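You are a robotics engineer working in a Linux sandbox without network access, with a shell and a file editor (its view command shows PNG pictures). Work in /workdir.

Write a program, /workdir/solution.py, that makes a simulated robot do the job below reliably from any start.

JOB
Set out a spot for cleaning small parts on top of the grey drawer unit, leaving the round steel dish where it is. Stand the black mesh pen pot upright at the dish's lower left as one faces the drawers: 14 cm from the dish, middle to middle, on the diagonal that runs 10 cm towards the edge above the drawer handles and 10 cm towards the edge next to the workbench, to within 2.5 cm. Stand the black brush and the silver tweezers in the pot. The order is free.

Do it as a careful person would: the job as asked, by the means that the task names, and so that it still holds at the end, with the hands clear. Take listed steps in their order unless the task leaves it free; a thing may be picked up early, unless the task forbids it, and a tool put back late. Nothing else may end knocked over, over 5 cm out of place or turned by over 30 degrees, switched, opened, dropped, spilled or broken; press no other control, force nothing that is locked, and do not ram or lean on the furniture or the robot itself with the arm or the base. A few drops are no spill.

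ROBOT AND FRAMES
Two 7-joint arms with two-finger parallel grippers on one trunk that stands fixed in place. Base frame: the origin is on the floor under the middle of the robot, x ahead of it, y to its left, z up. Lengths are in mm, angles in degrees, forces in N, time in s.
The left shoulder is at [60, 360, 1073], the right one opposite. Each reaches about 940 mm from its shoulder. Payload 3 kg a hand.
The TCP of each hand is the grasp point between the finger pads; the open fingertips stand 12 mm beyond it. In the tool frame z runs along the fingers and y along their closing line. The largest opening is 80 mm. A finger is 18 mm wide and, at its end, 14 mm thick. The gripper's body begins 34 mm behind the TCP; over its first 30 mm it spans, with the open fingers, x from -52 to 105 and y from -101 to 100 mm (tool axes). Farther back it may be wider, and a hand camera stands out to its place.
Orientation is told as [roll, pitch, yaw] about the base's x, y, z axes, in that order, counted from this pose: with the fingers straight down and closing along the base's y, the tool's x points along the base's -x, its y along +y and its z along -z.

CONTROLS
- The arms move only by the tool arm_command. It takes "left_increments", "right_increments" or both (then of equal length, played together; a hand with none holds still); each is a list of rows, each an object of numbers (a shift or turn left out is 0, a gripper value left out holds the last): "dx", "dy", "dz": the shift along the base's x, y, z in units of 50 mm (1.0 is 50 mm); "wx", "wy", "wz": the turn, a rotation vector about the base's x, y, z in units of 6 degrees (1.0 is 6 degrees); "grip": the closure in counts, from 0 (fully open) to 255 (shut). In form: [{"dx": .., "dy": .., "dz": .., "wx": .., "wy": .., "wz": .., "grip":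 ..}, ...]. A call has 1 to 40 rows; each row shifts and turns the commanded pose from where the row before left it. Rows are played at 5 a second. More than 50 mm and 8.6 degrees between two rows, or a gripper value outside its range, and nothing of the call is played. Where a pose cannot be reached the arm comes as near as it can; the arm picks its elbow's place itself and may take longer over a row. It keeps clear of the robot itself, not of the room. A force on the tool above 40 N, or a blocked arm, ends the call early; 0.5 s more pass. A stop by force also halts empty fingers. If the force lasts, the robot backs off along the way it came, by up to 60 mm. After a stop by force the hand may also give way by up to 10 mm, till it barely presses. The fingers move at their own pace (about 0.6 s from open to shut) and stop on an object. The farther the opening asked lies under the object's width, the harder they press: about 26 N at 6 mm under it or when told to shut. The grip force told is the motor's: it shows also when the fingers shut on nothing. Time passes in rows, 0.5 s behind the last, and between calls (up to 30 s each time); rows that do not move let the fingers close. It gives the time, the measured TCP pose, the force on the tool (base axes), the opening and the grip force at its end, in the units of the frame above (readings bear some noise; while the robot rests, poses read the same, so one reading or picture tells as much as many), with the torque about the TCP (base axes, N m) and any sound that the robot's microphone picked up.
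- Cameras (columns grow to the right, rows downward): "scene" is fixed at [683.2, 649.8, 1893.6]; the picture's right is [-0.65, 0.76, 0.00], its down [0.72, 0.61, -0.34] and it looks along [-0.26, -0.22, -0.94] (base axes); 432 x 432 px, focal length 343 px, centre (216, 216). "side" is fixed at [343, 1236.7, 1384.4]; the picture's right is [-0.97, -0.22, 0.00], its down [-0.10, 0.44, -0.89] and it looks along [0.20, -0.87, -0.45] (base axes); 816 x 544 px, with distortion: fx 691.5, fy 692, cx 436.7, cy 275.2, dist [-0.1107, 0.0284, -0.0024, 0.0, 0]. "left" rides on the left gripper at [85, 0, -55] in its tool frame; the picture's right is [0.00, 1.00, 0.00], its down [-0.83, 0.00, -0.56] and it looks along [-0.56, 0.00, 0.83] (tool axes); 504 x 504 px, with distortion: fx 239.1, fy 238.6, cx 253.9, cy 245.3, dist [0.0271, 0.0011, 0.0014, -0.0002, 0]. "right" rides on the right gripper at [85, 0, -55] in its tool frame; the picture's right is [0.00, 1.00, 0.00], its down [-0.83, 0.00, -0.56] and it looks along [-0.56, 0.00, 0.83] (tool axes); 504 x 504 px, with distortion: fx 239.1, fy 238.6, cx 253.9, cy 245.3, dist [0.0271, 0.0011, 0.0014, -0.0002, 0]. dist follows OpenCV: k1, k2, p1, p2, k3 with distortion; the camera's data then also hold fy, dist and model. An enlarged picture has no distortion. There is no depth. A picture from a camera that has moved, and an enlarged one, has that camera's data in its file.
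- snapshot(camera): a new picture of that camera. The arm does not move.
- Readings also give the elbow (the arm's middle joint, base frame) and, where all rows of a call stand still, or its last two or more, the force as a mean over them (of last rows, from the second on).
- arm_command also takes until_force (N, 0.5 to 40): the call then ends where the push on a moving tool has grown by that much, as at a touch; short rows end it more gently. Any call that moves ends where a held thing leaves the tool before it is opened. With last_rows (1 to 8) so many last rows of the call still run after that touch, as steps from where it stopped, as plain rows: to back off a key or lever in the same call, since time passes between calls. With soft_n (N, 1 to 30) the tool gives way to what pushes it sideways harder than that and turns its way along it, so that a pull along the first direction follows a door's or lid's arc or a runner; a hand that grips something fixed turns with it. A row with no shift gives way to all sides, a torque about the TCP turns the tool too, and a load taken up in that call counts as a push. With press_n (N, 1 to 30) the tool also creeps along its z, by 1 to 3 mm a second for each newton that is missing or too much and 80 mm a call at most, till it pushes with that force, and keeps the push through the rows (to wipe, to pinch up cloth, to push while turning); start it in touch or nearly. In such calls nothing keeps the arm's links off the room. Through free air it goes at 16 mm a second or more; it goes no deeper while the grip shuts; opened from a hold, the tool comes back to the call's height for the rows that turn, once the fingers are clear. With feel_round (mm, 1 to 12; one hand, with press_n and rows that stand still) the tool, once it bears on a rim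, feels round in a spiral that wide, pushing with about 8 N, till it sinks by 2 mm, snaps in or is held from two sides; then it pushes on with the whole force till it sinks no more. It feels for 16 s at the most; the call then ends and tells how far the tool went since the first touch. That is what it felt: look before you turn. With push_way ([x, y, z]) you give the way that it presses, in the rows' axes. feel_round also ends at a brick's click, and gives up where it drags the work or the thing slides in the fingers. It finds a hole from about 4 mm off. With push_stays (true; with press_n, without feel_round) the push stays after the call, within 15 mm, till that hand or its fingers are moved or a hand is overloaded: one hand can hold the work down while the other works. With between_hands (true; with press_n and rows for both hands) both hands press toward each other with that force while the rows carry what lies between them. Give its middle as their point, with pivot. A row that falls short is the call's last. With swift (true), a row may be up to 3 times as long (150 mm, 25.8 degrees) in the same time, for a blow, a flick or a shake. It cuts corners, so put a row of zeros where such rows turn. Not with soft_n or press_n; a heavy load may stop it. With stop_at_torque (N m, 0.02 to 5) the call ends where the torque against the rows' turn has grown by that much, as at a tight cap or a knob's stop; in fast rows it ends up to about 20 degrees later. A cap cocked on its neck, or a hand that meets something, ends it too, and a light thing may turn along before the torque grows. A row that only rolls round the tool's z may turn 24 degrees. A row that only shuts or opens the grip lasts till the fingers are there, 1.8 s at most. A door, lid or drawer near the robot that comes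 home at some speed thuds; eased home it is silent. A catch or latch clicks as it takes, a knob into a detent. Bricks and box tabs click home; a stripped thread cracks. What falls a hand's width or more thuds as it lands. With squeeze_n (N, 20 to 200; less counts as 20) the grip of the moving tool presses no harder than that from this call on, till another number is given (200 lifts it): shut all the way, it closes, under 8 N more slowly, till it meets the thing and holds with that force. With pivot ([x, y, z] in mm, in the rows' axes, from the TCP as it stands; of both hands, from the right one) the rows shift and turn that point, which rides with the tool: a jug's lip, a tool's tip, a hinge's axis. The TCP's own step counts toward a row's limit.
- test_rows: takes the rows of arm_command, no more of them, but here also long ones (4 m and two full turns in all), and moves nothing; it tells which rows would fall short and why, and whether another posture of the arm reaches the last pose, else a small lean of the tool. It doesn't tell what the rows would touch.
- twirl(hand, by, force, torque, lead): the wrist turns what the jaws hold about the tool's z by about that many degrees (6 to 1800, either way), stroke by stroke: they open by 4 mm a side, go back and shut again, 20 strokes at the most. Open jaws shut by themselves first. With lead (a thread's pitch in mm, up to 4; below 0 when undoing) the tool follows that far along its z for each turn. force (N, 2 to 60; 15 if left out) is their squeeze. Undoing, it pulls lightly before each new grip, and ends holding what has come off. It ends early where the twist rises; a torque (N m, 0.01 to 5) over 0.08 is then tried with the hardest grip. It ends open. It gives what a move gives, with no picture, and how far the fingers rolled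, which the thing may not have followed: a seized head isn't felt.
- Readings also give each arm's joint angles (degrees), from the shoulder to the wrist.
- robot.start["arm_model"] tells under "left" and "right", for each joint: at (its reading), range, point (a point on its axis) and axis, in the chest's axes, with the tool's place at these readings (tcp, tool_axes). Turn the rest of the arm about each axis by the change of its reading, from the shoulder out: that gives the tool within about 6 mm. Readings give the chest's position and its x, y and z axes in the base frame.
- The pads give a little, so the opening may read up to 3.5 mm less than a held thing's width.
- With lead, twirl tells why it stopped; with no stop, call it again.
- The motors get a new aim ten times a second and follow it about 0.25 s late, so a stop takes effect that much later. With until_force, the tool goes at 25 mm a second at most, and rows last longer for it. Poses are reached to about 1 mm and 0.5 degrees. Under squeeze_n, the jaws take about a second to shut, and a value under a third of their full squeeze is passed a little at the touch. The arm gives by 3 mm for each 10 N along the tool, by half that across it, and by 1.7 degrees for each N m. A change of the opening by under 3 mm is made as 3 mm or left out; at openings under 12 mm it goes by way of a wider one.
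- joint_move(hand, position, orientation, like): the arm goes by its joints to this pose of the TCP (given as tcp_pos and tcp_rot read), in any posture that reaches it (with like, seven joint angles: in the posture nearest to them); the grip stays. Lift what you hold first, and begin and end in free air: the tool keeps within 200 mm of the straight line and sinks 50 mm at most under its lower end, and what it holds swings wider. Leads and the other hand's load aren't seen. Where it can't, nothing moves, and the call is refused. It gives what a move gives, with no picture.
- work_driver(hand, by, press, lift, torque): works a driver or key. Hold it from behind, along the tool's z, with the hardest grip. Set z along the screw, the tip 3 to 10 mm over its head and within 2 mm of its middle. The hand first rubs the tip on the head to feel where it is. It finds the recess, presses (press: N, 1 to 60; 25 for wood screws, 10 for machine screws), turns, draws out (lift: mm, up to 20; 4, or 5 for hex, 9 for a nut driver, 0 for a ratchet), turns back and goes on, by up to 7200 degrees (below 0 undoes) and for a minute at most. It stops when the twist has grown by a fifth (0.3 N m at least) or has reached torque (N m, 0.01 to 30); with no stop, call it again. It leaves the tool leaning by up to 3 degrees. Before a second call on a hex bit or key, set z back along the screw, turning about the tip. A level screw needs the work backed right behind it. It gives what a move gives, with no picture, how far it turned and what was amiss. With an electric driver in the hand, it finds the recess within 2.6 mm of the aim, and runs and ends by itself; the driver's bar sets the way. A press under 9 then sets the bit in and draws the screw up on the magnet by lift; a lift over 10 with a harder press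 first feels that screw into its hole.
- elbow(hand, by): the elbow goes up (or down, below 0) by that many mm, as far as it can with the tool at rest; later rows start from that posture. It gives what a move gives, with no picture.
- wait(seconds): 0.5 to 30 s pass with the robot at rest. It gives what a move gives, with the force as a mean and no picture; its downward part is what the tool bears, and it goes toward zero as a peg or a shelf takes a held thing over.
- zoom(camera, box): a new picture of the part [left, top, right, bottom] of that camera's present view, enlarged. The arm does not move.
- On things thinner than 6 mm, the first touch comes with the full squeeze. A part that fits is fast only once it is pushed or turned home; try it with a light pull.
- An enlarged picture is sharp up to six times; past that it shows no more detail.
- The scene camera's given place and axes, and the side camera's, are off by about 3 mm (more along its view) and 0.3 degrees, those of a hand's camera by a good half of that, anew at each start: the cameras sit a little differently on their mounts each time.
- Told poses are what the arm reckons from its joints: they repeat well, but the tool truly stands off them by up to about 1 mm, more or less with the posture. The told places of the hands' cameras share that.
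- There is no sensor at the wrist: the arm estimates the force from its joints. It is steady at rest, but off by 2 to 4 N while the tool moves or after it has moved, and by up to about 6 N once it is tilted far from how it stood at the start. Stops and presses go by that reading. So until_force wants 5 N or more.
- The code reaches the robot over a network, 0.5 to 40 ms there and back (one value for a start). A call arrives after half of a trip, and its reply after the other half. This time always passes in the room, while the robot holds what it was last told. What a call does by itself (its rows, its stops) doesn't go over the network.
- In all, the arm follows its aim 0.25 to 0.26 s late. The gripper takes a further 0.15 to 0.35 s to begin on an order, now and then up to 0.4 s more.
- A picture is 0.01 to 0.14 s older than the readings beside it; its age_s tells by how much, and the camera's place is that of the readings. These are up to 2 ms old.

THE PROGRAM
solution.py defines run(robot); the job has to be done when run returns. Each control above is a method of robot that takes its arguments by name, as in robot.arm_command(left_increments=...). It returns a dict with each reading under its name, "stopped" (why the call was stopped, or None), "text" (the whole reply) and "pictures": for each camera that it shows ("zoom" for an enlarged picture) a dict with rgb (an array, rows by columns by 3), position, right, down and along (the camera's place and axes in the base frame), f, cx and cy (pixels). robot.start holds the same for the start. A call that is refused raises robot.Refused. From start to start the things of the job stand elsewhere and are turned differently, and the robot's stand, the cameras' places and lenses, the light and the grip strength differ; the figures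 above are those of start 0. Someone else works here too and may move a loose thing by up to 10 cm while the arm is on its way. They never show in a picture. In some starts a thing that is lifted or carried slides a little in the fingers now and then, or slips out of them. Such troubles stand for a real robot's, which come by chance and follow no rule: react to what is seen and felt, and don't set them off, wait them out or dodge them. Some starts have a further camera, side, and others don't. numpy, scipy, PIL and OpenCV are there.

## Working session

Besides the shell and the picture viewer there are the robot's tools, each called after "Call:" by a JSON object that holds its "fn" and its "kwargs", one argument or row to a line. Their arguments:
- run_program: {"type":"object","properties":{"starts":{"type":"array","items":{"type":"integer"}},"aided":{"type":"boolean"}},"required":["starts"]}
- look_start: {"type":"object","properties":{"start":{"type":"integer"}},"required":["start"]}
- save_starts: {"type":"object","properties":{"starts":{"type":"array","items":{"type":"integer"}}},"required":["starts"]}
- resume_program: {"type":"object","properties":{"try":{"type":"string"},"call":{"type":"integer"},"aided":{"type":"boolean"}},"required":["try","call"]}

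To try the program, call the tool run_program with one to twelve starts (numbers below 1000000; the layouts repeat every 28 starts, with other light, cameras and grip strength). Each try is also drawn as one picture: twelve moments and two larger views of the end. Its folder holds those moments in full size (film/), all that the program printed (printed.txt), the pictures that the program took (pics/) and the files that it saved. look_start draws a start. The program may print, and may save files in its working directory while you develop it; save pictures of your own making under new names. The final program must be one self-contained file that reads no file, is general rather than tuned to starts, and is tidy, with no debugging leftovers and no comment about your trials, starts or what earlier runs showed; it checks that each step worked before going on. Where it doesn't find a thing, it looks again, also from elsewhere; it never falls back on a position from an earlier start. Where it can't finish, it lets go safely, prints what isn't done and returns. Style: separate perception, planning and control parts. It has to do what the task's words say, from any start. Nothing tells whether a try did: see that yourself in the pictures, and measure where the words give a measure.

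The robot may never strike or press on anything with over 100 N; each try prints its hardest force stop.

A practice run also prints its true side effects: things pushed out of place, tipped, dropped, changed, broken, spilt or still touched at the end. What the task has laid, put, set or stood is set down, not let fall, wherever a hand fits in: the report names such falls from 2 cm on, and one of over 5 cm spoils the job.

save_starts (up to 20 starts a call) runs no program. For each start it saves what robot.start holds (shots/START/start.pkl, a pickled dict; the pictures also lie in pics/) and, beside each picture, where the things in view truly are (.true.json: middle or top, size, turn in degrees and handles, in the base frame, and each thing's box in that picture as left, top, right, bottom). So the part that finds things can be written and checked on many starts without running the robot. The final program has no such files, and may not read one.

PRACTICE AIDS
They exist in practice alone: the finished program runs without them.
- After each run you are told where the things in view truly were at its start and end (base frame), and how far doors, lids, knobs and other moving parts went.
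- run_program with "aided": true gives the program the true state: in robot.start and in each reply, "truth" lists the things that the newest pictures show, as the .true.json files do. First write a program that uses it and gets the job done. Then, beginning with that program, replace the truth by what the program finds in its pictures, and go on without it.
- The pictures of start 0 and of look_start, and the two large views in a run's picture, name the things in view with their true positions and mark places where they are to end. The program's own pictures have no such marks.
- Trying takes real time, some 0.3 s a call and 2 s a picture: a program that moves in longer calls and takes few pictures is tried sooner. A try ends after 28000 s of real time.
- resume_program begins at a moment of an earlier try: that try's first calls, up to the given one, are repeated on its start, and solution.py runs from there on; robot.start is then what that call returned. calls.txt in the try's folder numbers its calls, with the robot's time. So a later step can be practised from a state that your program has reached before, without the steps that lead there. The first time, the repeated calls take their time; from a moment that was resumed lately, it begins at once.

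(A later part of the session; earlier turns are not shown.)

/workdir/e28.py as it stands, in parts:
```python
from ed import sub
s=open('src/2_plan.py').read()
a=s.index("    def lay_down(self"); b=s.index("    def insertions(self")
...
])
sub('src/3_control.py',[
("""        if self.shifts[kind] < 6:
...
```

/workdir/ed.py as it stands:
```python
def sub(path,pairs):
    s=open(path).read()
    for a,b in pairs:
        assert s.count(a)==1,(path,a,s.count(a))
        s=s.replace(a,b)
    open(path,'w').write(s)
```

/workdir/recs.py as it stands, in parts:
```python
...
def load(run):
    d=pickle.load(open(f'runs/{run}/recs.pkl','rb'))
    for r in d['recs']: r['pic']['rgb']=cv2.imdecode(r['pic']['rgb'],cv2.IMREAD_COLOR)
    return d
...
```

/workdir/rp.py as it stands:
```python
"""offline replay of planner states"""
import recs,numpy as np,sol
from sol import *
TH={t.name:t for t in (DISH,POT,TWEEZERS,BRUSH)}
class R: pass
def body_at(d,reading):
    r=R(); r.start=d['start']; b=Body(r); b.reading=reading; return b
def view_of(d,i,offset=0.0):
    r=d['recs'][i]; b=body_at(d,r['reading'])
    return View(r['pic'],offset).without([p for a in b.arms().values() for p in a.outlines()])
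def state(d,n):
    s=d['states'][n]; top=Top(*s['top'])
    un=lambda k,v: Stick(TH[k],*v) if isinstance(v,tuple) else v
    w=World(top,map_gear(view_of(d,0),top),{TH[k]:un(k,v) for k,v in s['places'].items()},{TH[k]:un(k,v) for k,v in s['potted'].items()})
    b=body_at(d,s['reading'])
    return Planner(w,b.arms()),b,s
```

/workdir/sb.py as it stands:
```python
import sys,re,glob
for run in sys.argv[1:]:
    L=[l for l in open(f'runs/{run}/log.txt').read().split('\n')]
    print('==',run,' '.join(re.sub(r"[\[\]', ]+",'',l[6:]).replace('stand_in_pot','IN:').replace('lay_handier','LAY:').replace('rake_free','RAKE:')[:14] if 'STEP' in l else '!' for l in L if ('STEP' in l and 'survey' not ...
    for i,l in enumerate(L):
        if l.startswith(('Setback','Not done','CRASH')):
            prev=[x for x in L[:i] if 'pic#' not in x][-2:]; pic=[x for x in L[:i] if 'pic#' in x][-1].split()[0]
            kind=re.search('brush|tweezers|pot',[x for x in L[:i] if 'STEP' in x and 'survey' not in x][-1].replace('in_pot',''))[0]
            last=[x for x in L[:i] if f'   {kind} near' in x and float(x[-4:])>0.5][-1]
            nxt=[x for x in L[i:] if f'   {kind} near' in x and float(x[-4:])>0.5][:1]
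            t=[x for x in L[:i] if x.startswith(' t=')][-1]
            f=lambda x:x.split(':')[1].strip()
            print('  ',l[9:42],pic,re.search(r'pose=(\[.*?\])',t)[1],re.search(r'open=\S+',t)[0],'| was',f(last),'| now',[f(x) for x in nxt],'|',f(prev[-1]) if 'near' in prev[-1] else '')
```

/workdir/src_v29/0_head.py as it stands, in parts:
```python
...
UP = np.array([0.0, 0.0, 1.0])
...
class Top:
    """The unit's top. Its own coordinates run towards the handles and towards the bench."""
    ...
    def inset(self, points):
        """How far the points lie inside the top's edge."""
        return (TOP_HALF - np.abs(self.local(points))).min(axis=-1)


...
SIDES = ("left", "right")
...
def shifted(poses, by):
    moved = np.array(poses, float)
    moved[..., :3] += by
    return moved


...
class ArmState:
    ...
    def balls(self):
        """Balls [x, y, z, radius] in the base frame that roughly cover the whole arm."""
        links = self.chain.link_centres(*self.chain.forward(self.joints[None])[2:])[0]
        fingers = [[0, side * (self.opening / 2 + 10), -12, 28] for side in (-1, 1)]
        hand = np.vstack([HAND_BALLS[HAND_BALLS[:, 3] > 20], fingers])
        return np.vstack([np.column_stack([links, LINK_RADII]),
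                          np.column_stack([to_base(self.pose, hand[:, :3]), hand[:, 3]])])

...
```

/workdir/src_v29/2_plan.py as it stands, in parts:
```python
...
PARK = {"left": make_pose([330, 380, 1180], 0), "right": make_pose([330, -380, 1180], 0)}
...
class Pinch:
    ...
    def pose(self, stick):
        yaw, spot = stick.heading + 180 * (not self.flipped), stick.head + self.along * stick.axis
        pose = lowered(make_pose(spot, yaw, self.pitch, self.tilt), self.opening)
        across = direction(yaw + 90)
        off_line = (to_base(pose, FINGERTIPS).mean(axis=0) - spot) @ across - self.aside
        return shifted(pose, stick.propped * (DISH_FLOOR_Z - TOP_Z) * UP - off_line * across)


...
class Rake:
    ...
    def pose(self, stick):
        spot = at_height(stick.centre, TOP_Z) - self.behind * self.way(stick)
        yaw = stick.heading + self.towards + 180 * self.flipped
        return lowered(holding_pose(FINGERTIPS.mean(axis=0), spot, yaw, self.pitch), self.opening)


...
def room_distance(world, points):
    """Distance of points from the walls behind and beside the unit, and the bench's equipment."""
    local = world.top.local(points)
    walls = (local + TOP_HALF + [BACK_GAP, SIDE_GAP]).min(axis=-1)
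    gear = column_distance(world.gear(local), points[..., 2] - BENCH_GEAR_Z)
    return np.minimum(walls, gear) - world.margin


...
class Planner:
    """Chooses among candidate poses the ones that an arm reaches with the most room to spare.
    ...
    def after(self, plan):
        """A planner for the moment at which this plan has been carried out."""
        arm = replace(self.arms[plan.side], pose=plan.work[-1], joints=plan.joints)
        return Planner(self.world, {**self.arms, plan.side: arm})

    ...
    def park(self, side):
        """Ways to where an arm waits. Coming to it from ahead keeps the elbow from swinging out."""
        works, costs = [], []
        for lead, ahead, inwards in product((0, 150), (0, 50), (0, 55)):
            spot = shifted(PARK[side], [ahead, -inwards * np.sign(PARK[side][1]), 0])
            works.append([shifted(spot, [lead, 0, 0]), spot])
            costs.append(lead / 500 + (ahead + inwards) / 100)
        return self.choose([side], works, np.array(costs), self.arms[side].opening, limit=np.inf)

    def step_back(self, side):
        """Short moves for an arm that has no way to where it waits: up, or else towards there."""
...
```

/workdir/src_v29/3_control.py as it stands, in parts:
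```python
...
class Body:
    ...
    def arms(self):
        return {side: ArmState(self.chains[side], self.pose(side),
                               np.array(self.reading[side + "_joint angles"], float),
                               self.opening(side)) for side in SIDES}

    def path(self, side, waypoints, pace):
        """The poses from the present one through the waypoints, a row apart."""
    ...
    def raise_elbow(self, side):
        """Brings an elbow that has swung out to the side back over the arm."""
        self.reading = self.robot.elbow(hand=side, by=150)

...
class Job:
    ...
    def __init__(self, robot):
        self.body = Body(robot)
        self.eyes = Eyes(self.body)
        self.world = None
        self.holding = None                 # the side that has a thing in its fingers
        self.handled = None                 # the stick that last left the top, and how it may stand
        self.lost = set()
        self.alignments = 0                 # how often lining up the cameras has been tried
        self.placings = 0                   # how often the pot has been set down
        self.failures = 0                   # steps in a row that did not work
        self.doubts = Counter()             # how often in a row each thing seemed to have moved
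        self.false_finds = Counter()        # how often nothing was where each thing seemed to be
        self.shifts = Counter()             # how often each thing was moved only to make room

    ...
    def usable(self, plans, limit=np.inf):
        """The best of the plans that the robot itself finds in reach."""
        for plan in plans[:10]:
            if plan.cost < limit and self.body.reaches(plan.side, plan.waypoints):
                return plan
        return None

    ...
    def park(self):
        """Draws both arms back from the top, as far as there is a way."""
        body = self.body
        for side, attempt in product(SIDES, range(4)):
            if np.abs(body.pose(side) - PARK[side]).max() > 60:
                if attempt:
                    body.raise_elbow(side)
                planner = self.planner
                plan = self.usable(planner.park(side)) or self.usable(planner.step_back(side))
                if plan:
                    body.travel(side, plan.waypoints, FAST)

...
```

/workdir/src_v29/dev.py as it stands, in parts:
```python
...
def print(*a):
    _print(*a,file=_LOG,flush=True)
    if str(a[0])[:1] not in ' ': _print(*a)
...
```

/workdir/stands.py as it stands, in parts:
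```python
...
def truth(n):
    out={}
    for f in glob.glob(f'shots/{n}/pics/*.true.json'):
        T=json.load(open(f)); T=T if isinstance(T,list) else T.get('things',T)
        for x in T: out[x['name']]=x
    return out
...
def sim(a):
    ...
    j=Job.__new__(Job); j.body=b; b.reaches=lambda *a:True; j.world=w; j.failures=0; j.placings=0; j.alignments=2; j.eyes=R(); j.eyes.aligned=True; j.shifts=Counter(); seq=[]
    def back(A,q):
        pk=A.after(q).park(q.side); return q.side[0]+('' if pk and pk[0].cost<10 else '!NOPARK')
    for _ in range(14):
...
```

```bash
cd /workdir && cat > t61.py <<'E'
from stands import *
for n in range(20):
    T=truth(n)
    if 'top of the drawer unit' not in T: continue
    t=T['top of the drawer unit']; top=Top(np.array(t['top'][:2]),t['yaw'])
    print(n,np.round(top.centre),round(top.heading),[round(float(top.inset(PARK[s]))) for s in SIDES],[round(float(top.inset(shifted(PARK[s],[50,-55*np.sign(PARK[s][1]),0])))) for s in SIDES])
E
python t61.py; cat cover.py; nproc
```

```text
0 [540. 440.] 180 [90, -560] [140, -505]
1 [ 728. -106.] 135 [-325, -215] [-251, -141]
2 [ 658. -106.] 135 [-276, -166] [-201, -91]
3 [ 658. -106.] 135 [-276, -166] [-201, -91]
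4 [ 658. -177.] 135 [-326, -115] [-252, -41]
5 [ 658. -106.] 135 [-276, -166] [-201, -91]
6 [ 693. -141.] 135 [-325, -166] [-251, -91]
7 [ 622. -141.] 135 [-275, -115] [-201, -41]
8 [ 658. -106.] 135 [-276, -166] [-201, -91]
9 [ 658. -106.] 135 [-276, -166] [-201, -91]
10 [ 658. -106.] 135 [-276, -166] [-201, -91]
11 [693. -71.] 135 [-276, -215] [-201, -141]
12 [ 658. -106.] 135 [-276, -166] [-201, -91]
13 [ 658. -106.] 135 [-276, -166] [-201, -91]
14 [ 693. -141.] 135 [-325, -166] [-251, -91]
15 [ 658. -106.] 135 [-276, -166] [-201, -91]
16 [ 622. -141.] 135 [-275, -115] [-201, -41]
17 [693. -71.] 135 [-276, -215] [-201, -141]
18 [ 622. -141.] 135 [-275, -115] [-201, -41]
19 [ 658. -106.] 135 [-276, -166] [-201, -91]
"""plan-level simulation of the job with a far or awkward brush"""
import sys,multiprocessing as mp,time
from rp import *
import importlib
RUNS=['012_start47','012_start57','012_start44','012_start56','012_start67','012_start42']
D={r:recs.load(r) for r in RUNS}
def sim(seed):
    rng=np.random.default_rng(seed); d=D[RUNS[seed%len(RUNS)]]
    p,b,s=state(d,len(d['states'])-1)
    n0=next(i for i,s in enumerate(d['states']) if len(s['places'])==4)
    w=state(d,n0)[0].world; b=state(d,n0)[1]
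    lo,hi=float(sys.argv[2]),float(sys.argv[3])
    for _ in range(20000):
        st=Stick.lying(BRUSH,w.top.base(rng.uniform(-1,1,2)*TOP_HALF),rng.uniform(0,360))
        far=min(distance(st.centre,a.chain.shoulder) for a in b.arms().values())
        if lo<far<hi and w.top.inset(st.points()).min()>12 and w.top.local(st.centre)[0]>-225 and things_distance(w,st.points(),(BRUSH,)).min()>45: break
    else: return seed,'none',0,''
    w.places[BRUSH]=st
    j=Job.__new__(Job); j.body=b; b.reaches=lambda *a:True; j.world=w; j.failures=0; j.placings=0; j.alignments=2; j.eyes=R(); j.eyes.aligned=True; j.shifts=Counter(); seq=[]
    for k in range(14):
        step=j.next_step()
        if step is None: break
        name=step.func.__name__; P=j.planner
        if name=='move_pot':
            if not P.pot_pick(step.args[0]): seq.append('NOPOT'); break
            w.places[POT]=step.args[0]; seq.append('pot'); continue
        kind,plan=step.args[:2]; A=P.after(plan); load=stick_load(plan.work[-1],w.places[kind]); tag=kind.name[0]
        if name=='stand_in_pot':
            q=A.insertions(plan.side,kind,load)[0]; w.potted[kind]=settled(kind,q.work[-1],load,w.pot); del w.places[kind]; seq.append('IN'+tag)
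        elif name=='lay_handier':
            q=A.lay_down(plan.side,kind,load,step.args[2])[0]; e=to_base(q.work[-1],load[[0,-1],:3]); w.places[kind]=Stick.lying(kind,e.mean(0),bearing(e[1]-e[0])); j.shifts[kind]+=1; seq.append(f'lay{tag}(t{plan.choice.tilt:.0f},{plan.cost:.1f})')
        else:
            q=A.rake(plan.side,kind,plan.choice)[0]; seq.append(f'rake{tag}({distance(q.choice.centre,w.places[kind].centre):.0f})'); w.places[kind]=q.choice; j.shifts[kind]+=1
    return seed,'OK' if not j.undone() else 'FAIL',round(far),f"{w.top.local(st.centre).round()} h{wrap(st.heading-w.top.heading):.0f} "+' '.join(seq)
if __name__=='__main__':
    a,b_=map(int,sys.argv[1].split(':'))
    with mp.Pool() as pool: RR=pool.map(sim,range(a,b_),chunksize=1)
    for r in RR:
        if r[1]=='FAIL' or '-v' in sys.argv: print(*r)
    print(Counter(r[1] for r in RR),'tilt',sum('(t-' in r[3] or '(t1' in r[3] or '(t2' in r[3] for r in RR),'rake',sum('rake' in r[3] for r in RR))
2
```

```bash
cd /workdir && python - <<'E'
from ed import sub
sub('src/2_plan.py',[('''        """Ways to where an arm waits. Coming to it from ahead keeps the elbow from swinging out."""
        works, costs = [], []
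        for lead, ahead, inwards in product((0, 150), (0, 50), (0, 55)):
            spot = shifted(PARK[side], [ahead, -inwards * np.sign(PARK[side][1]), 0])
            works.append([shifted(spot, [lead, 0, 0]), spot])
''','''        """Ways to where an arm waits: high up if that is over the top, to let the other arm in.

        Waiting further ahead, or coming from ahead, keeps the elbow from swinging out.
        """
        works, costs = [], []
        for lead, ahead, inwards in product((0, 150), (0, 50, 120), (0, 55, 140)):
            spot = shifted(PARK[side], [ahead, -inwards * np.sign(PARK[side][1]), 0])
            spot = shifted(spot, UP * 200 * (self.world.top.inset(spot) > 0))
            works.append([shifted(spot, [lead, 0, 0]), spot])
''')])
sub('src/3_control.py',[('''        self.world = None
        self.holding = None ''','''        self.world = None
        self.waiting = dict.fromkeys(SIDES, np.inf)     # where each hand was last drawn back to
        self.holding = None '''),
('''            if np.abs(body.pose(side) - PARK[side]).max() > 60:
                if attempt:
                    body.raise_elbow(side)
                planner = self.planner
                plan = self.usable(planner.park(side)) or self.usable(planner.step_back(side))
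                if plan:
''','''            if np.linalg.norm(body.pose(side)[:3] - self.waiting[side]) > 30:
                if attempt:
                    body.raise_elbow(side)
                plan = self.usable(self.planner.park(side))
                if plan:
                    self.waiting[side] = plan.work[-1, :3]
                plan = plan or self.usable(self.planner.step_back(side))
                if plan:
''')])
E
./build.sh dev; cat > t62.py <<'E'
from rp import *
import glob,os
for run in ['029_start140','029_start168','029_start112','026_start112','026_start84','029_start100','029_start101','029_start113']:
    if not os.path.exists(f'runs/{run}/recs.pkl'): continue
    d=recs.load(run); P,b,s=state(d,0)
    out=[]
    for side in SIDES:
        pl=P.park(side)
        if pl:
            P=P.after(pl[0]); B=P.arms[side].balls()
            out.append((side,b.pose(side)[:3].round().tolist(),round(float(pl[0].cost),2),pl[0].work[:,:3].round().tolist(),pl[0].joints.round().astype(int).tolist(),'wall',float((room_distance(P.world,B[:9,:3])-B[:9,3]).min().round())))
        else: out.append((side,None))
    print(run); [print('  ',*o) for o in out]
E
python t62.py
```

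```text
029_start140
   left [383.0, 416.0, 1115.0] 0.08 [[330.0, 380.0, 1380.0], [330.0, 380.0, 1380.0]] [-7, -41, 1, 109, 1, 112, -6] wall 543.0
   right [332.0, 48.0, 1180.0] 3.21 [[450.0, -240.0, 1180.0], [450.0, -240.0, 1180.0]] [34, -29, -14, 130, -7, 78, 23] wall 37.0
029_start168
   left [386.0, 542.0, 1127.0] 0.12 [[330.0, 380.0, 1380.0], [330.0, 380.0, 1380.0]] [-23, -41, 9, 108, 7, 113, -14] wall 535.0
   right [404.0, 72.0, 1111.0] 2.46 [[600.0, -380.0, 1180.0], [450.0, -380.0, 1180.0]] [23, -33, -20, 132, -11, 79, 8] wall 33.0
029_start112
   left [333.0, 422.0, 1169.0] 0.08 [[330.0, 380.0, 1380.0], [330.0, 380.0, 1380.0]] [-5, -40, 0, 108, 0, 112, -4] wall 467.0
   right [562.0, 46.0, 1186.0] 1.28 [[480.0, -380.0, 1180.0], [330.0, -380.0, 1180.0]] [13, -55, -11, 147, -9, 88, 7] wall 33.0
026_start112
   left [333.0, 422.0, 1169.0] 0.08 [[330.0, 380.0, 1380.0], [330.0, 380.0, 1380.0]] [-5, -40, 0, 108, 0, 112, -4] wall 467.0
   right [562.0, 46.0, 1186.0] 1.28 [[480.0, -380.0, 1180.0], [330.0, -380.0, 1180.0]] [13, -55, -11, 147, -9, 88, 7] wall 33.0
029_start100
   left [575.0, 124.0, 1198.0] 0.17 [[330.0, 380.0, 1180.0], [330.0, 380.0, 1180.0]] [10, -55, -9, 147, -8, 87, 5] wall 500.0
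   right [429.0, -328.0, 1115.0] 0.05 [[330.0, -380.0, 1180.0], [330.0, -380.0, 1180.0]] [-2, -54, -1, 147, -1, 87, -3] wall 222.0
029_start101
   left [500.0, 216.0, 1172.0] 0.11 [[330.0, 380.0, 1180.0], [330.0, 380.0, 1180.0]] [2, -54, -4, 147, -4, 87, 0] wall 515.0
   right [590.0, -274.0, 1123.0] 0.12 [[330.0, -380.0, 1180.0], [330.0, -380.0, 1180.0]] [2, -54, -4, 147, -3, 87, -1] wall 107.0
029_start113
   left [559.0, 220.0, 1208.0] 0.13 [[330.0, 380.0, 1180.0], [330.0, 380.0, 1180.0]] [4, -54, -5, 147, -4, 87, 1] wall 549.0
   right [574.0, -235.0, 1138.0] 0.13 [[330.0, -380.0, 1180.0], [330.0, -380.0, 1180.0]] [3, -54, -5, 147, -4, 87, 0] wall 99.0
```

```bash
cd /workdir && python - <<'E'
from ed import sub
sub('stands.py',[("    def back(A,q):","""    P=Planner(w,b.arms())
    for side in SIDES:
        pk=P.park(side)
        if pk: P=P.after(pk[0])
    arms=P.arms; b.arms=lambda:arms
    def back(A,q):"""),("pk[0].cost<10","pk[0].cost<30")])
E
(time python stands.py 2) > stands.out 2>&1 &
sleep 1; echo started
```

```text
started
```

Call:
{"fn": "run_program", "kwargs": {
  "starts": [140,168,196,224,116,117]
}}

```text
start 140: the program ran to its end; ended at 161 s after 127 calls; force stops 0; side effects: none; picture: runs/030_start140/film.png
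truly, at the start (base frame, mm): pen pot middle [346.0, 257.0, 849.0], turned 73.0 degrees; top of the drawer unit top [540.0, 440.0, 800.0], turned -180.0 degrees; antistatic brush middle [624.0, 664.0, 809.0], turned -28.0 degrees; tweezers middle [375.0, 521.0, 803.0], turned 117.0 degrees; steel parts dish middle [525.0, 277.0, 815.0], turned 180.0 degrees; top drawer middle [475.0, 440.0, 693.0], slid to 0.0 (shut 0.0, open 475.0)
truly, at the end (base frame, mm): pen pot middle [429.0, 376.0, 849.0], turned 75.0 degrees; top of the drawer unit top [540.0, 440.0, 800.0], turned -180.0 degrees; antistatic brush middle [414.0, 375.0, 866.0], turned -109.0 degrees; tweezers middle [428.0, 375.0, 855.0], turned 59.0 degrees
truly, parts that move: top drawer slides from 0 (shut) to 475 (open) mm: 0 at the start, 0 to 0 on the way, 0 at the end; second drawer slides from 0 (shut) to 475 (open) mm: 0 at the start, 0 to 0 on the way, 0 at the end; third drawer slides from 0 (shut) to 475 (open) mm: 0 at the start, 0 to 0 on the way, 0 at the end

start 168: the program ran to its end; ended at 156 s after 127 calls; force stops 0; side effects: none; picture: runs/030_start168/film.png
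truly, at the start (base frame, mm): pen pot middle [346.0, 257.0, 849.0], turned 73.0 degrees; top of the drawer unit top [540.0, 440.0, 800.0], turned -180.0 degrees; antistatic brush middle [624.0, 664.0, 809.0], turned -28.0 degrees; tweezers middle [375.0, 521.0, 803.0], turned 117.0 degrees; steel parts dish middle [525.0, 277.0, 815.0], turned 180.0 degrees; extractor fan middle [274.0, 850.0, 896.0], turned to -0.0 degrees (shut 0.0, open 360.0); fume extractor middle [270.0, 850.0, 890.0], turned -90.0 degrees; extractor key middle [238.0, 792.0, 828.0], slid to -0.0 (shut 0.0, open 2.0)
truly, at the end (base frame, mm): pen pot middle [425.0, 378.0, 849.0], turned 78.0 degrees; top of the drawer unit top [540.0, 440.0, 800.0], turned -180.0 degrees; antistatic brush middle [419.0, 379.0, 862.0], turned -92.0 degrees; tweezers middle [428.0, 376.0, 855.0], turned 86.0 degrees
truly, parts that move: extractor fan turns from 0 (shut) to 360 (open) degrees: -0 at the start, -0 to -0 on the way, -0 at the end; extractor key slides from 0 (shut) to 2 (open) mm: -0 at the start, -0 to -0 on the way, -0 at the end; top drawer slides from 0 (shut) to 475 (open) mm: 0 at the start, 0 to 0 on the way, 0 at the end; second drawer slides from 0 (shut) to 475 (open) mm: 0 at the start, 0 to 0 on the way, 0 at the end; third drawer slides from 0 (shut) to 475 (open) mm: 0 at the start, 0 to 0 on the way, 0 at the end

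start 196: the program ran to its end; ended at 173 s after 139 calls; force stops 0; side effects: none; picture: runs/030_start196/film.png
truly, at the start (base frame, mm): pen pot middle [346.0, 257.0, 849.0], turned 73.0 degrees; top of the drawer unit top [540.0, 440.0, 800.0], turned -180.0 degrees; antistatic brush middle [624.0, 664.0, 809.0], turned -28.0 degrees; tweezers middle [375.0, 521.0, 803.0], turned 117.0 degrees; steel parts dish middle [525.0, 277.0, 815.0], turned 180.0 degrees
truly, at the end (base frame, mm): pen pot middle [421.0, 379.0, 849.0], turned 72.0 degrees; top of the drawer unit top [540.0, 440.0, 800.0], turned -180.0 degrees; antistatic brush middle [412.0, 382.0, 862.0], turned -109.0 degrees; tweezers middle [421.0, 374.0, 856.0], turned 63.0 degrees
truly, parts that move: top drawer slides from 0 (shut) to 475 (open) mm: 0 at the start, 0 to 0 on the way, 0 at the end; second drawer slides from 0 (shut) to 475 (open) mm: 0 at the start, 0 to 0 on the way, 0 at the end; third drawer slides from 0 (shut) to 475 (open) mm: 0 at the start, 0 to 0 on the way, 0 at the end; extractor fan turns from 0 (shut) to 360 (open) degrees: -0 at the start, -0 to -0 on the way, -0 at the end
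Setback: the place of the tweezers has changed

start 224: the program ran to its end; ended at 241 s after 192 calls; force stops 0; side effects: none; picture: runs/030_start224/film.png
truly, at the start (base frame, mm): pen pot middle [346.0, 257.0, 849.0], turned 73.0 degrees; top of the drawer unit top [540.0, 440.0, 800.0], turned 180.0 degrees; antistatic brush middle [625.0, 664.0, 809.0], turned -28.0 degrees; tweezers middle [375.0, 520.0, 803.0], turned 117.0 degrees; steel parts dish middle [525.0, 277.0, 815.0], turned 180.0 degrees; top drawer middle [475.0, 440.0, 693.0], slid to 0.0 (shut 0.0, open 475.0)
truly, at the end (base frame, mm): pen pot middle [427.0, 369.0, 849.0], turned 83.0 degrees; top of the drawer unit top [540.0, 440.0, 800.0], turned 180.0 degrees; antistatic brush middle [419.0, 372.0, 863.0], turned -116.0 degrees; tweezers middle [427.0, 367.0, 855.0], turned 63.0 degrees
truly, parts that move: top drawer slides from 0 (shut) to 475 (open) mm: 0 at the start, 0 to 0 on the way, 0 at the end; second drawer slides from 0 (shut) to 475 (open) mm: 0 at the start, 0 to 0 on the way, 0 at the end; third drawer slides from 0 (shut) to 475 (open) mm: 0 at the start, 0 to 0 on the way, 0 at the end
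Setback: the left hand did not arrive (stopped in row 4 (left hand): the held thing left the tool; the commanded pose is now the measured one)
Setback: the place of the pot has changed

start 116: the program ran to its end; ended at 187 s after 137 calls; force stops 0; side effects: none; picture: runs/030_start116/film.png
truly, at the start (base frame, mm): pen pot middle [429.0, -224.0, 849.0], turned -13.0 degrees; top of the drawer unit top [658.0, -177.0, 800.0], turned 135.0 degrees; antistatic brush middle [748.0, 4.0, 809.0], turned -139.0 degrees; tweezers middle [645.0, 41.0, 803.0], turned 170.0 degrees; extractor fan middle [759.0, 301.0, 896.0], turned to -0.0 degrees (shut 0.0, open 360.0); extractor key middle [693.0, 286.0, 828.0], slid to -0.0 (shut 0.0, open 2.0); fume extractor middle [757.0, 304.0, 890.0], turned -135.0 degrees; steel parts dish middle [670.0, -262.0, 815.0], turned 135.0 degrees; alcohol pad tin middle [576.0, 435.0, 809.0], turned -135.0 degrees
truly, at the end (base frame, mm): pen pot middle [672.0, -124.0, 849.0], turned -22.0 degrees; top of the drawer unit top [658.0, -177.0, 800.0], turned 135.0 degrees; antistatic brush middle [674.0, -116.0, 863.0], turned 164.0 degrees; tweezers middle [672.0, -127.0, 855.0], turned 132.0 degrees; steel parts dish middle [670.0, -262.0, 815.0], turned 135.0 degrees; alcohol pad tin middle [576.0, 435.0, 809.0], turned -135.0 degrees
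truly, parts that move: extractor fan turns from 0 (shut) to 360 (open) degrees: -0 at the start, -0 to -0 on the way, -0 at the end; extractor key slides from 0 (shut) to 2 (open) mm: -0 at the start, -0 to -0 on the way, -0 at the end; top drawer slides from 0 (shut) to 475 (open) mm: 0 at the start, 0 to 0 on the way, 0 at the end; second drawer slides from 0 (shut) to 475 (open) mm: 0 at the start, 0 to 0 on the way, 0 at the end; temperature dial turns from 0 (shut) to 250 (open) degrees: 0 at the start, 0 to 0 on the way, 0 at the end; third drawer slides from 0 (shut) to 475 (open) mm: 0 at the start, 0 to 0 on the way, 0 at the end
Setback: the place of the tweezers has changed

start 117: the program ran to its end; ended at 163 s after 124 calls; force stops 0; side effects: none; picture: runs/030_start117/film.png
truly, at the start (base frame, mm): pen pot middle [462.0, -34.0, 849.0], turned -40.0 degrees; top of the drawer unit top [658.0, -106.0, 800.0], turned 135.0 degrees; antistatic brush middle [713.0, 135.0, 809.0], turned 156.0 degrees; tweezers middle [557.0, 84.0, 803.0], turned 63.0 degrees; steel parts dish middle [653.0, -181.0, 815.0], turned 135.0 degrees; extractor fan middle [759.0, 372.0, 896.0], turned to -0.0 degrees (shut 0.0, open 360.0); fume extractor middle [757.0, 375.0, 890.0], turned -135.0 degrees; extractor key middle [693.0, 356.0, 828.0], slid to -0.0 (shut 0.0, open 2.0)
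truly, at the end (base frame, mm): pen pot middle [653.0, -43.0, 849.0], turned -35.0 degrees; top of the drawer unit top [658.0, -106.0, 800.0], turned 135.0 degrees; antistatic brush middle [654.0, -36.0, 862.0], turned 170.0 degrees; tweezers middle [654.0, -47.0, 855.0], turned 150.0 degrees
truly, parts that move: extractor fan turns from 0 (shut) to 360 (open) degrees: -0 at the start, -0 to -0 on the way, -0 at the end; extractor key slides from 0 (shut) to 2 (open) mm: -0 at the start, -0 to -0 on the way, -0 at the end; top drawer slides from 0 (shut) to 475 (open) mm: 0 at the start, 0 to 0 on the way, 0 at the end; second drawer slides from 0 (shut) to 475 (open) mm: 0 at the start, 0 to 0 on the way, 0 at the end; third drawer slides from 0 (shut) to 475 (open) mm: 0 at the start, 0 to 0 on the way, 0 at the end
```

```bash
cd /workdir && python sb.py 030_start{140,168,196,224,116,117}; head -12 runs/030_start140/log.txt | cut -c1-170; head -8 runs/030_start196/log.txt | cut -c1-170;  head -8 runs/030_start224/log.txt | cut -c1-170; cat stands.out
```

```text
== 030_start140 align_cameras move_pot426.03 LAY:tweezers IN:tweezers IN:brush
== 030_start168 align_cameras move_pot427.03 LAY:tweezers IN:tweezers IN:brush
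== 030_start196 align_cameras move_pot427.03 LAY:tweezers ! LAY:tweezers IN:tweezers IN:brush
   the place of the tweezers has cha pic#28 [375.3, 522.2, 839.6, 116.9, 0.1, 30.0] open=35.8 | was c=[355.6, 471.5] h=106.4 s=0.61 | now ['c=[343.0, 460.1] h=105.8 s=0.58'] | c=[355.6, 471.5] h=106.4 s=0.61
== 030_start224 align_cameras move_pot427.03 LAY:tweezers IN:tweezers IN:brush ! IN:brush ! move_pot425.03 IN:brush
   the left hand did not arrive (sto pic#54 [634.3, 603.4, 885.5, -40.5, -0.2, 15.2] open=0.0 | was c=[624.4, 663.8] h=152.0 s=0.81 | now ['c=[617.4, 649.5] h=146.1 s=0.84'] | 
   the place of the pot has changed pic#62 [405.7, 371.2, 1020.7, -120.0, 0.1, -46.9] open=10.1 | was c=[615.5, 651.0] h=144.8 s=0.84 | now ['c=[610.0, 655.4] h=146.0 s=0.84'] | [436.1, 372.8] s=0.33
== 030_start116 align_cameras move_pot672.0- LAY:tweezers ! IN:tweezers LAY:brush IN:brush
   the place of the tweezers has cha pic#26 [645.9, 41.0, 835.6, -9.9, 0.2, -0.0] open=35.7 | was c=[582.7, 47.4] h=170.1 s=0.67 | now ['c=[576.8, 49.5] h=170.1 s=0.78'] | c=[582.7, 47.4] h=170.1 s=0.67
== 030_start117 align_cameras move_pot652.0- LAY:tweezers IN:tweezers IN:brush
   top: c=[536.9, 442.0] h=180.0 s=0.90
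 plans S0 24 [('l', 0.08), ('l', 0.1), ('l', 0.15), ('l', 0.46)] -> ([0], None) cpu 2.1
 t=4.4 l n=11  pose=[329.9, 380.1, 1380.1, -0.0, 0.0, 0.0] q=[-7, -41, 1, 108, 1, 112, -5] F=[-0.1, 0.2, 0.2] open=80.1  
 plans S1 9 [('r', 3.21), ('r', 3.22), ('r', 3.29), ('r', 3.35)] -> ([0], None) cpu 2.2
 t=7.0 r n=10  pose=[449.9, -240.4, 1180.5, -0.0, 0.0, 0.0] q=[34, -28, -14, 130, -7, 78, 23] F=[0.4, -1.4, -1.0] open=80.1  
  pic#0 scene
  pic#1 left
  pic#2 right
   top: c=[537.0, 442.0] h=180.0 s=0.89
 STEP survey []
  pic#3 scene zoom
   dish near [537.0, 442.0] r400: [522.0, 276.0] s=0.84
   top: c=[532.0, 438.0] h=180.0 s=0.78
 plans S0 24 [('l', 0.07), ('l', 0.08), ('l', 0.16), ('l', 0.47)] -> ([0], None) cpu 2.1
 t=3.4 l n=6  pose=[329.6, 379.6, 1380.2, -0.1, 0.1, -0.2] q=[-8, -41, 2, 109, 1, 112, -6] F=[-1.6, 0.3, -0.8] open=80.0  
 plans S1 24 [('r', 1.61), ('r', 1.71), ('r', 1.71), ('r', 1.76)] -> ([0], None) cpu 2.1
 t=7.2 r n=13  pose=[380.9, -378.8, 1180.6, -0.0, 0.0, 0.0] q=[15, -45, -13, 141, -9, 83, 7] F=[-1.9, 0.5, 0.6] open=80.0  
  pic#0 scene
  pic#1 left
  pic#2 right
   top: c=[541.9, 433.0] h=180.0 s=0.84
 plans S0 24 [('l', 0.09), ('l', 0.11), ('l', 0.17), ('l', 0.5)] -> ([0], None) cpu 2.1
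 t=4.3 l n=11  pose=[329.9, 379.6, 1379.9, -0.0, 0.0, 0.0] q=[-6, -41, 1, 109, 0, 112, -5] F=[-0.2, -1.6, -1.9] open=80.0  
 plans S1 18 [('r', 1.8), ('r', 1.81), ('r', 1.87), ('r', 2.1)] -> ([0], None) cpu 2.1
 t=8.3 r n=16  pose=[449.2, -379.9, 1180.1, -0.1, 0.0, -0.1] q=[17, -32, -16, 133, -9, 78, 5] F=[0.1, 0.4, 0.0] open=80.0  
  pic#0 scene
  pic#1 left
  pic#2 right
```

View /workdir/runs/030_start224/film.png

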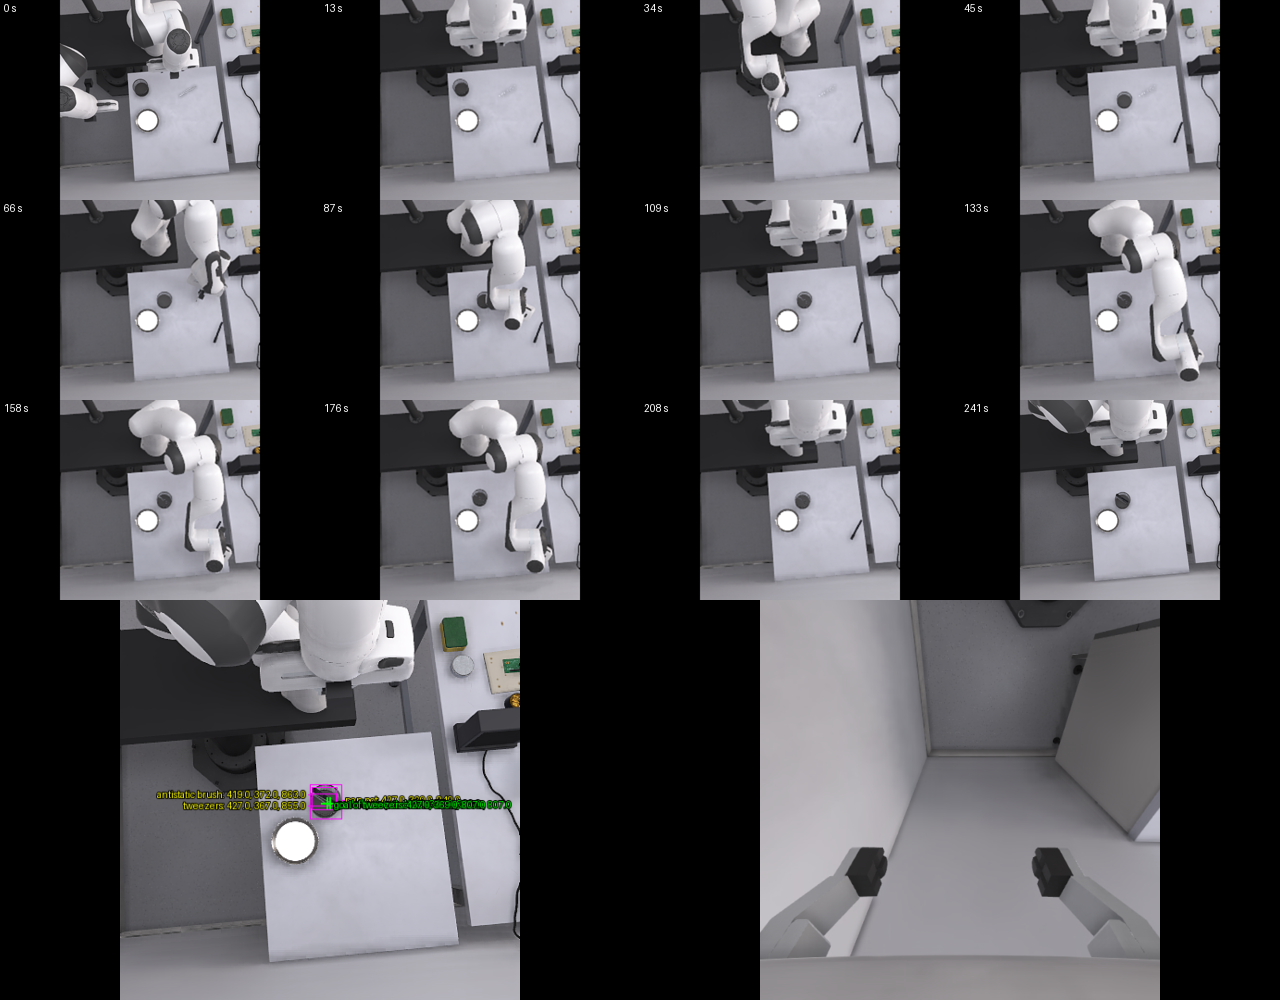

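```bash
cd /workdir && grep -n "" runs/030_start224/log.txt | sed -n '/pic#54/,$p' | cut -c1-200 | head -90
```

```text
176:  pic#54 left
177:   brush near [630.0, 661.0] r30: c=[624.4, 663.8] h=152.0 s=0.81
178: t=138.4 l n=1  pose=[671.3, 639.2, 815.5, -27.7, -0.2, 24.8] q=[-27, 51, 9, 78, -27, 71, -34] F=[1.1, -0.3, -1.5] open=12.0  
179: plans S15 69 [('l', 3.29), ('l', 3.34), ('l', 3.38), ('l', 3.38)] -> ([0], None) cpu 48.4
180: t=140.5 l n=3  pose=[671.8, 639.2, 840.4, -27.7, -0.2, 24.8] q=[-27, 49, 10, 78, -26, 73, -35] F=[0.7, -0.6, -2.2] open=12.0  
181: t=141.8 l n=24  pose=[634.3, 603.4, 885.5, -40.5, -0.2, 15.2] q=[-33, 31, 15, 103, -25, 57, -45] F=[-0.3, -1.7, -2.3] open=0.0 STOP stopped in row 4 (left hand): the held thing left the tool 
182:Setback: the left hand did not arrive (stopped in row 4 (left hand): the held thing left the tool; the commanded pose is now the measured one)
183: t=142.9 l n=1  pose=[634.5, 603.3, 885.8, -40.4, -0.2, 15.2] q=[-33, 31, 15, 103, -25, 57, -45] F=[-0.1, -1.8, -2.6] open=23.9  
184: t=143.8 l n=2  pose=[634.0, 603.3, 936.0, -40.5, -0.2, 15.1] q=[-33, 26, 15, 102, -22, 62, -47] F=[-0.1, -2.4, -3.8] open=23.9  
185: STEP survey []
186: plans S16 24 [('l', 0.22), ('l', 0.27), ('l', 0.55), ('l', 0.62)] -> ([0], None) cpu 48.5
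187: t=147.5 l n=15  pose=[330.8, 379.6, 1378.8, -0.1, -0.1, 0.1] q=[-36, -43, 14, 108, 11, 114, -20] F=[-0.2, -1.5, -1.4] open=23.9  
188:  pic#55 scene zoom
189:   dish near [525.0, 276.0] r30: [524.6, 275.8] s=0.77
190:  pic#56 scene zoom
191:   pot near [427.0, 379.0] r30: [426.6, 377.8] s=0.79
192:   mouth change 4.0
193:  pic#57 scene zoom
194:   brush near [624.0, 664.0] r30: c=[617.4, 649.5] h=146.1 s=0.84
195:  pic#58 scene zoom
196:   brush near [617.0, 650.0] r30: c=[617.4, 649.6] h=146.1 s=0.84
197: plans S17 2 [('l', 0.83), ('l', 1.09)] -> ([0], Pinch(along=16.0, pitch=25.0, flipped=False, opening=36.0, tilt=0.0, aside=0.0)) cpu 50.8
198: STEP stand_in_pot ['brush', '']
199: t=153.9 l n=18  pose=[656.3, 624.3, 892.6, -33.6, 0.0, 25.0] q=[-31, 40, 16, 87, -30, 74, -37] F=[-0.6, -1.2, -1.1] open=35.9  
200:  pic#59 left
201:   brush near [617.0, 650.0] r30: c=[617.8, 649.4] h=145.1 s=0.84
202: t=155.3 l n=3  pose=[656.3, 622.7, 837.9, -35.2, -0.2, 25.0] q=[-30, 44, 14, 88, -32, 69, -36] F=[0.1, -0.7, -3.4] open=35.9  
203:  pic#60 left
204:   brush near [618.0, 649.0] r30: c=[617.1, 650.0] h=144.8 s=0.82
205: t=158.2 l n=11 UF pose=[655.3, 623.2, 816.8, -35.1, 0.3, 25.3] q=[-30, 46, 14, 88, -33, 67, -35] F=[0.7, -2.6, -2.3] open=35.9  
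206:  pic#61 left
207:   brush near [617.0, 650.0] r30: c=[615.5, 651.0] h=144.8 s=0.84
208: t=159.4 l n=1  pose=[655.3, 623.2, 816.9, -35.1, 0.3, 25.2] q=[-30, 46, 14, 88, -33, 67, -35] F=[0.7, -2.5, -2.2] open=11.5  
209: plans S18 76 [('l', 2.74), ('l', 2.83), ('l', 2.89), ('l', 2.9)] -> ([0], None) cpu 52.4
210: t=161.6 l n=3  pose=[654.8, 622.9, 842.0, -35.1, 0.3, 25.2] q=[-31, 44, 16, 88, -34, 69, -36] F=[1.1, -1.9, -4.5] open=11.5  
211: t=166.9 l n=24  pose=[405.7, 371.2, 1020.7, -120.0, 0.1, -46.9] q=[-53, -12, 33, 139, 33, 92, -154] F=[-0.2, 1.7, -1.4] open=10.1  
212:  pic#62 left
213:   pot near [427.0, 378.0] r10: [436.1, 372.8] s=0.33
214:Setback: the place of the pot has changed
215: t=173.1 l n=28  pose=[654.8, 624.0, 827.5, -34.9, 0.1, 25.6] q=[-32, 46, 16, 87, -35, 69, -35] F=[-0.1, -0.9, -0.1] open=9.9  
216: t=174.7 l n=6 UF pose=[655.2, 623.9, 824.1, -35.0, 0.4, 25.4] q=[-32, 46, 16, 87, -35, 68, -34] F=[-0.1, -1.3, -1.0] open=9.9 STOP stopped in row 6 (left hand): TOUCH 
217: t=176.2 l n=4 UF pose=[655.5, 623.7, 823.9, -35.4, 0.2, 25.1] q=[-32, 46, 16, 88, -35, 68, -35] F=[1.3, -1.8, -2.4] open=9.9 STOP stopped in row 4 (left hand): TOUCH 
218: t=177.5 l n=4 UF pose=[655.5, 623.8, 823.8, -35.3, 0.5, 25.1] q=[-32, 46, 16, 88, -35, 68, -35] F=[-0.9, -2.8, 11.1] open=9.9  
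219: t=179.0 l n=1  pose=[655.3, 623.6, 822.7, -35.3, 0.5, 25.1] q=[-32, 46, 16, 88, -35, 68, -35] F=[1.0, -1.7, -2.4] open=23.9  
220: t=180.1 l n=2  pose=[655.1, 623.4, 867.0, -35.1, 0.4, 24.7] q=[-32, 42, 17, 89, -33, 70, -36] F=[2.0, -0.6, -3.0] open=23.9  
221: STEP survey []
222: plans S19 24 [('l', 0.64), ('l', 0.71), ('l', 0.71), ('l', 0.8)] -> ([0], None) cpu 52.6
223: t=184.9 l n=20  pose=[329.2, 380.4, 1379.7, -0.0, -0.1, -0.1] q=[-38, -44, 15, 108, 12, 114, -22] F=[1.3, -1.3, -3.2] open=23.9  
224:  pic#63 scene zoom
225:   dish near [525.0, 276.0] r30: [524.6, 275.8] s=0.78
226:  pic#64 scene zoom
227:   pot near [427.0, 378.0] r30: [411.6, 353.8] s=0.80
228:  pic#65 scene zoom
229:   pot near [412.0, 354.0] r30: [411.0, 353.8] s=0.77
230:   mouth change 38.25
231:  pic#66 scene zoom
232:   brush near [615.0, 651.0] r30: c=[610.0, 655.4] h=146.0 s=0.84
233: STEP move_pot [[425.0, 376.0]]
234: plans S20 2 [('l', 0.57), ('l', 0.54)] -> ([0], RimGrip(around=np.float64(340.0), depth=8.0, flipped=True, opening=30.0)) cpu 54.9
235: t=189.8 l n=10  pose=[447.0, 341.5, 964.8, 70.2, 0.2, 0.1] q=[-61, -40, 66, 152, 45, 57, 39] F=[0.1, 0.8, -1.0] open=29.8  
236:  pic#67 left
237:   pot near [411.0, 354.0] r30: [410.5, 352.8] s=0.88
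238: t=190.7 l n=2  pose=[446.1, 339.0, 925.3, 70.2, 0.0, 0.1] q=[-65, -35, 73, 154, 48, 49, 39] F=[0.7, -1.9, -0.3] open=29.8  
239:  pic#68 left
240:   pot near [410.0, 353.0] r30: [410.0, 352.8] s=0.86
241: t=194.9 l n=18 UF pose=[446.3, 339.5, 889.0, 69.6, 0.0, 0.1] q=[-72, -30, 83, 155, 50, 41, 38] F=[0.5, -1.6, -2.1] open=29.8  
242:  pic#69 left
243:   pot near [410.0, 353.0] r30: [410.3, 351.1] s=0.89
244: t=196.0 l n=1  pose=[446.3, 339.6, 889.1, 69.6, 0.0, 0.1] q=[-72, -30, 83, 155, 50, 41, 38] F=[0.5, -1.5, -1.6] open=3.1  
245:  pic#70 scene zoom
246:   dish near [524.0, 275.0] r110: [526.1, 270.8] s=0.70
247: plans S21 6 [('l', 0.13), ('l', 0.26), ('l', 0.26), ('l', 0.39)] -> ([0], None) cpu 55.2
248: t=197.2 l n=2  pose=[446.0, 339.6, 900.7, 69.7, 0.0, -0.4] q=[-69, -32, 79, 155, 49, 43, 38] F=[-0.3, -0.7, -4.6] open=3.1  
249: t=198.1 l n=2  pose=[462.6, 357.3, 902.4, 69.7, -0.3, 0.1] q=[-75, -30, 82, 152, 47, 42, 37] F=[-0.3, -3.5, -4.5] open=3.1  
250: t=200.3 l n=8 UF pose=[463.0, 357.2, 889.2, 69.7, 0.2, 0.2] q=[-79, -28, 86, 152, 47, 40, 37] F=[-0.8, 0.1, -1.0] open=3.1 STOP stopped in row 8 (left hand): TOUCH 
251: t=201.4 l n=1  pose=[463.0, 357.2, 889.2, 69.7, 0.2, 0.2] q=[-79, -28, 86, 152, 47, 40, 37] F=[-0.8, 0.1, -1.0] open=24.1  
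252: t=202.6 l n=3  pose=[462.8, 357.0, 958.5, 69.7, 0.1, 0.2] q=[-66, -36, 68, 150, 43, 54, 39] F=[0.8, -2.5, -3.7] open=24.1  
253: STEP survey []
254: plans S22 24 [('l', 0.26), ('l', 0.33), ('l', 0.62), ('l', 0.67)] -> ([0], None) cpu 55.3
255: t=205.6 l n=12  pose=[329.1, 380.2, 1380.6, -0.1, 0.2, 0.1] q=[-40, -44, 16, 108, 12, 114, -23] F=[-0.7, -2.3, -3.0] open=24.1  
256:  pic#71 scene zoom
257:   dish near [526.0, 271.0] r30: [524.1, 273.8] s=0.79
258:  pic#72 scene zoom
259:   pot near [426.0, 371.0] r30: [426.8, 367.1] s=0.77
260:   mouth change 225.0
261:  pic#73 scene zoom
262:   brush near [609.0, 654.0] r30: c=[609.4, 654.4] h=146.0 s=0.84
263: plans S23 2 [('l', 0.73), ('l', 0.84)] -> ([0], Pinch(along=16.0, pitch=30.0, flipped=False, opening=36.0, tilt=0.0, aside=0.0)) cpu 57.4
264: STEP stand_in_pot ['brush', '']
265: t=211.8 l n=18  pose=[649.5, 627.8, 891.8, -33.9, -0.1, 29.9] q=[-32, 42, 18, 85, -35, 79, -36] F=[0.3, -1.4, -3.2] open=36.1  
```

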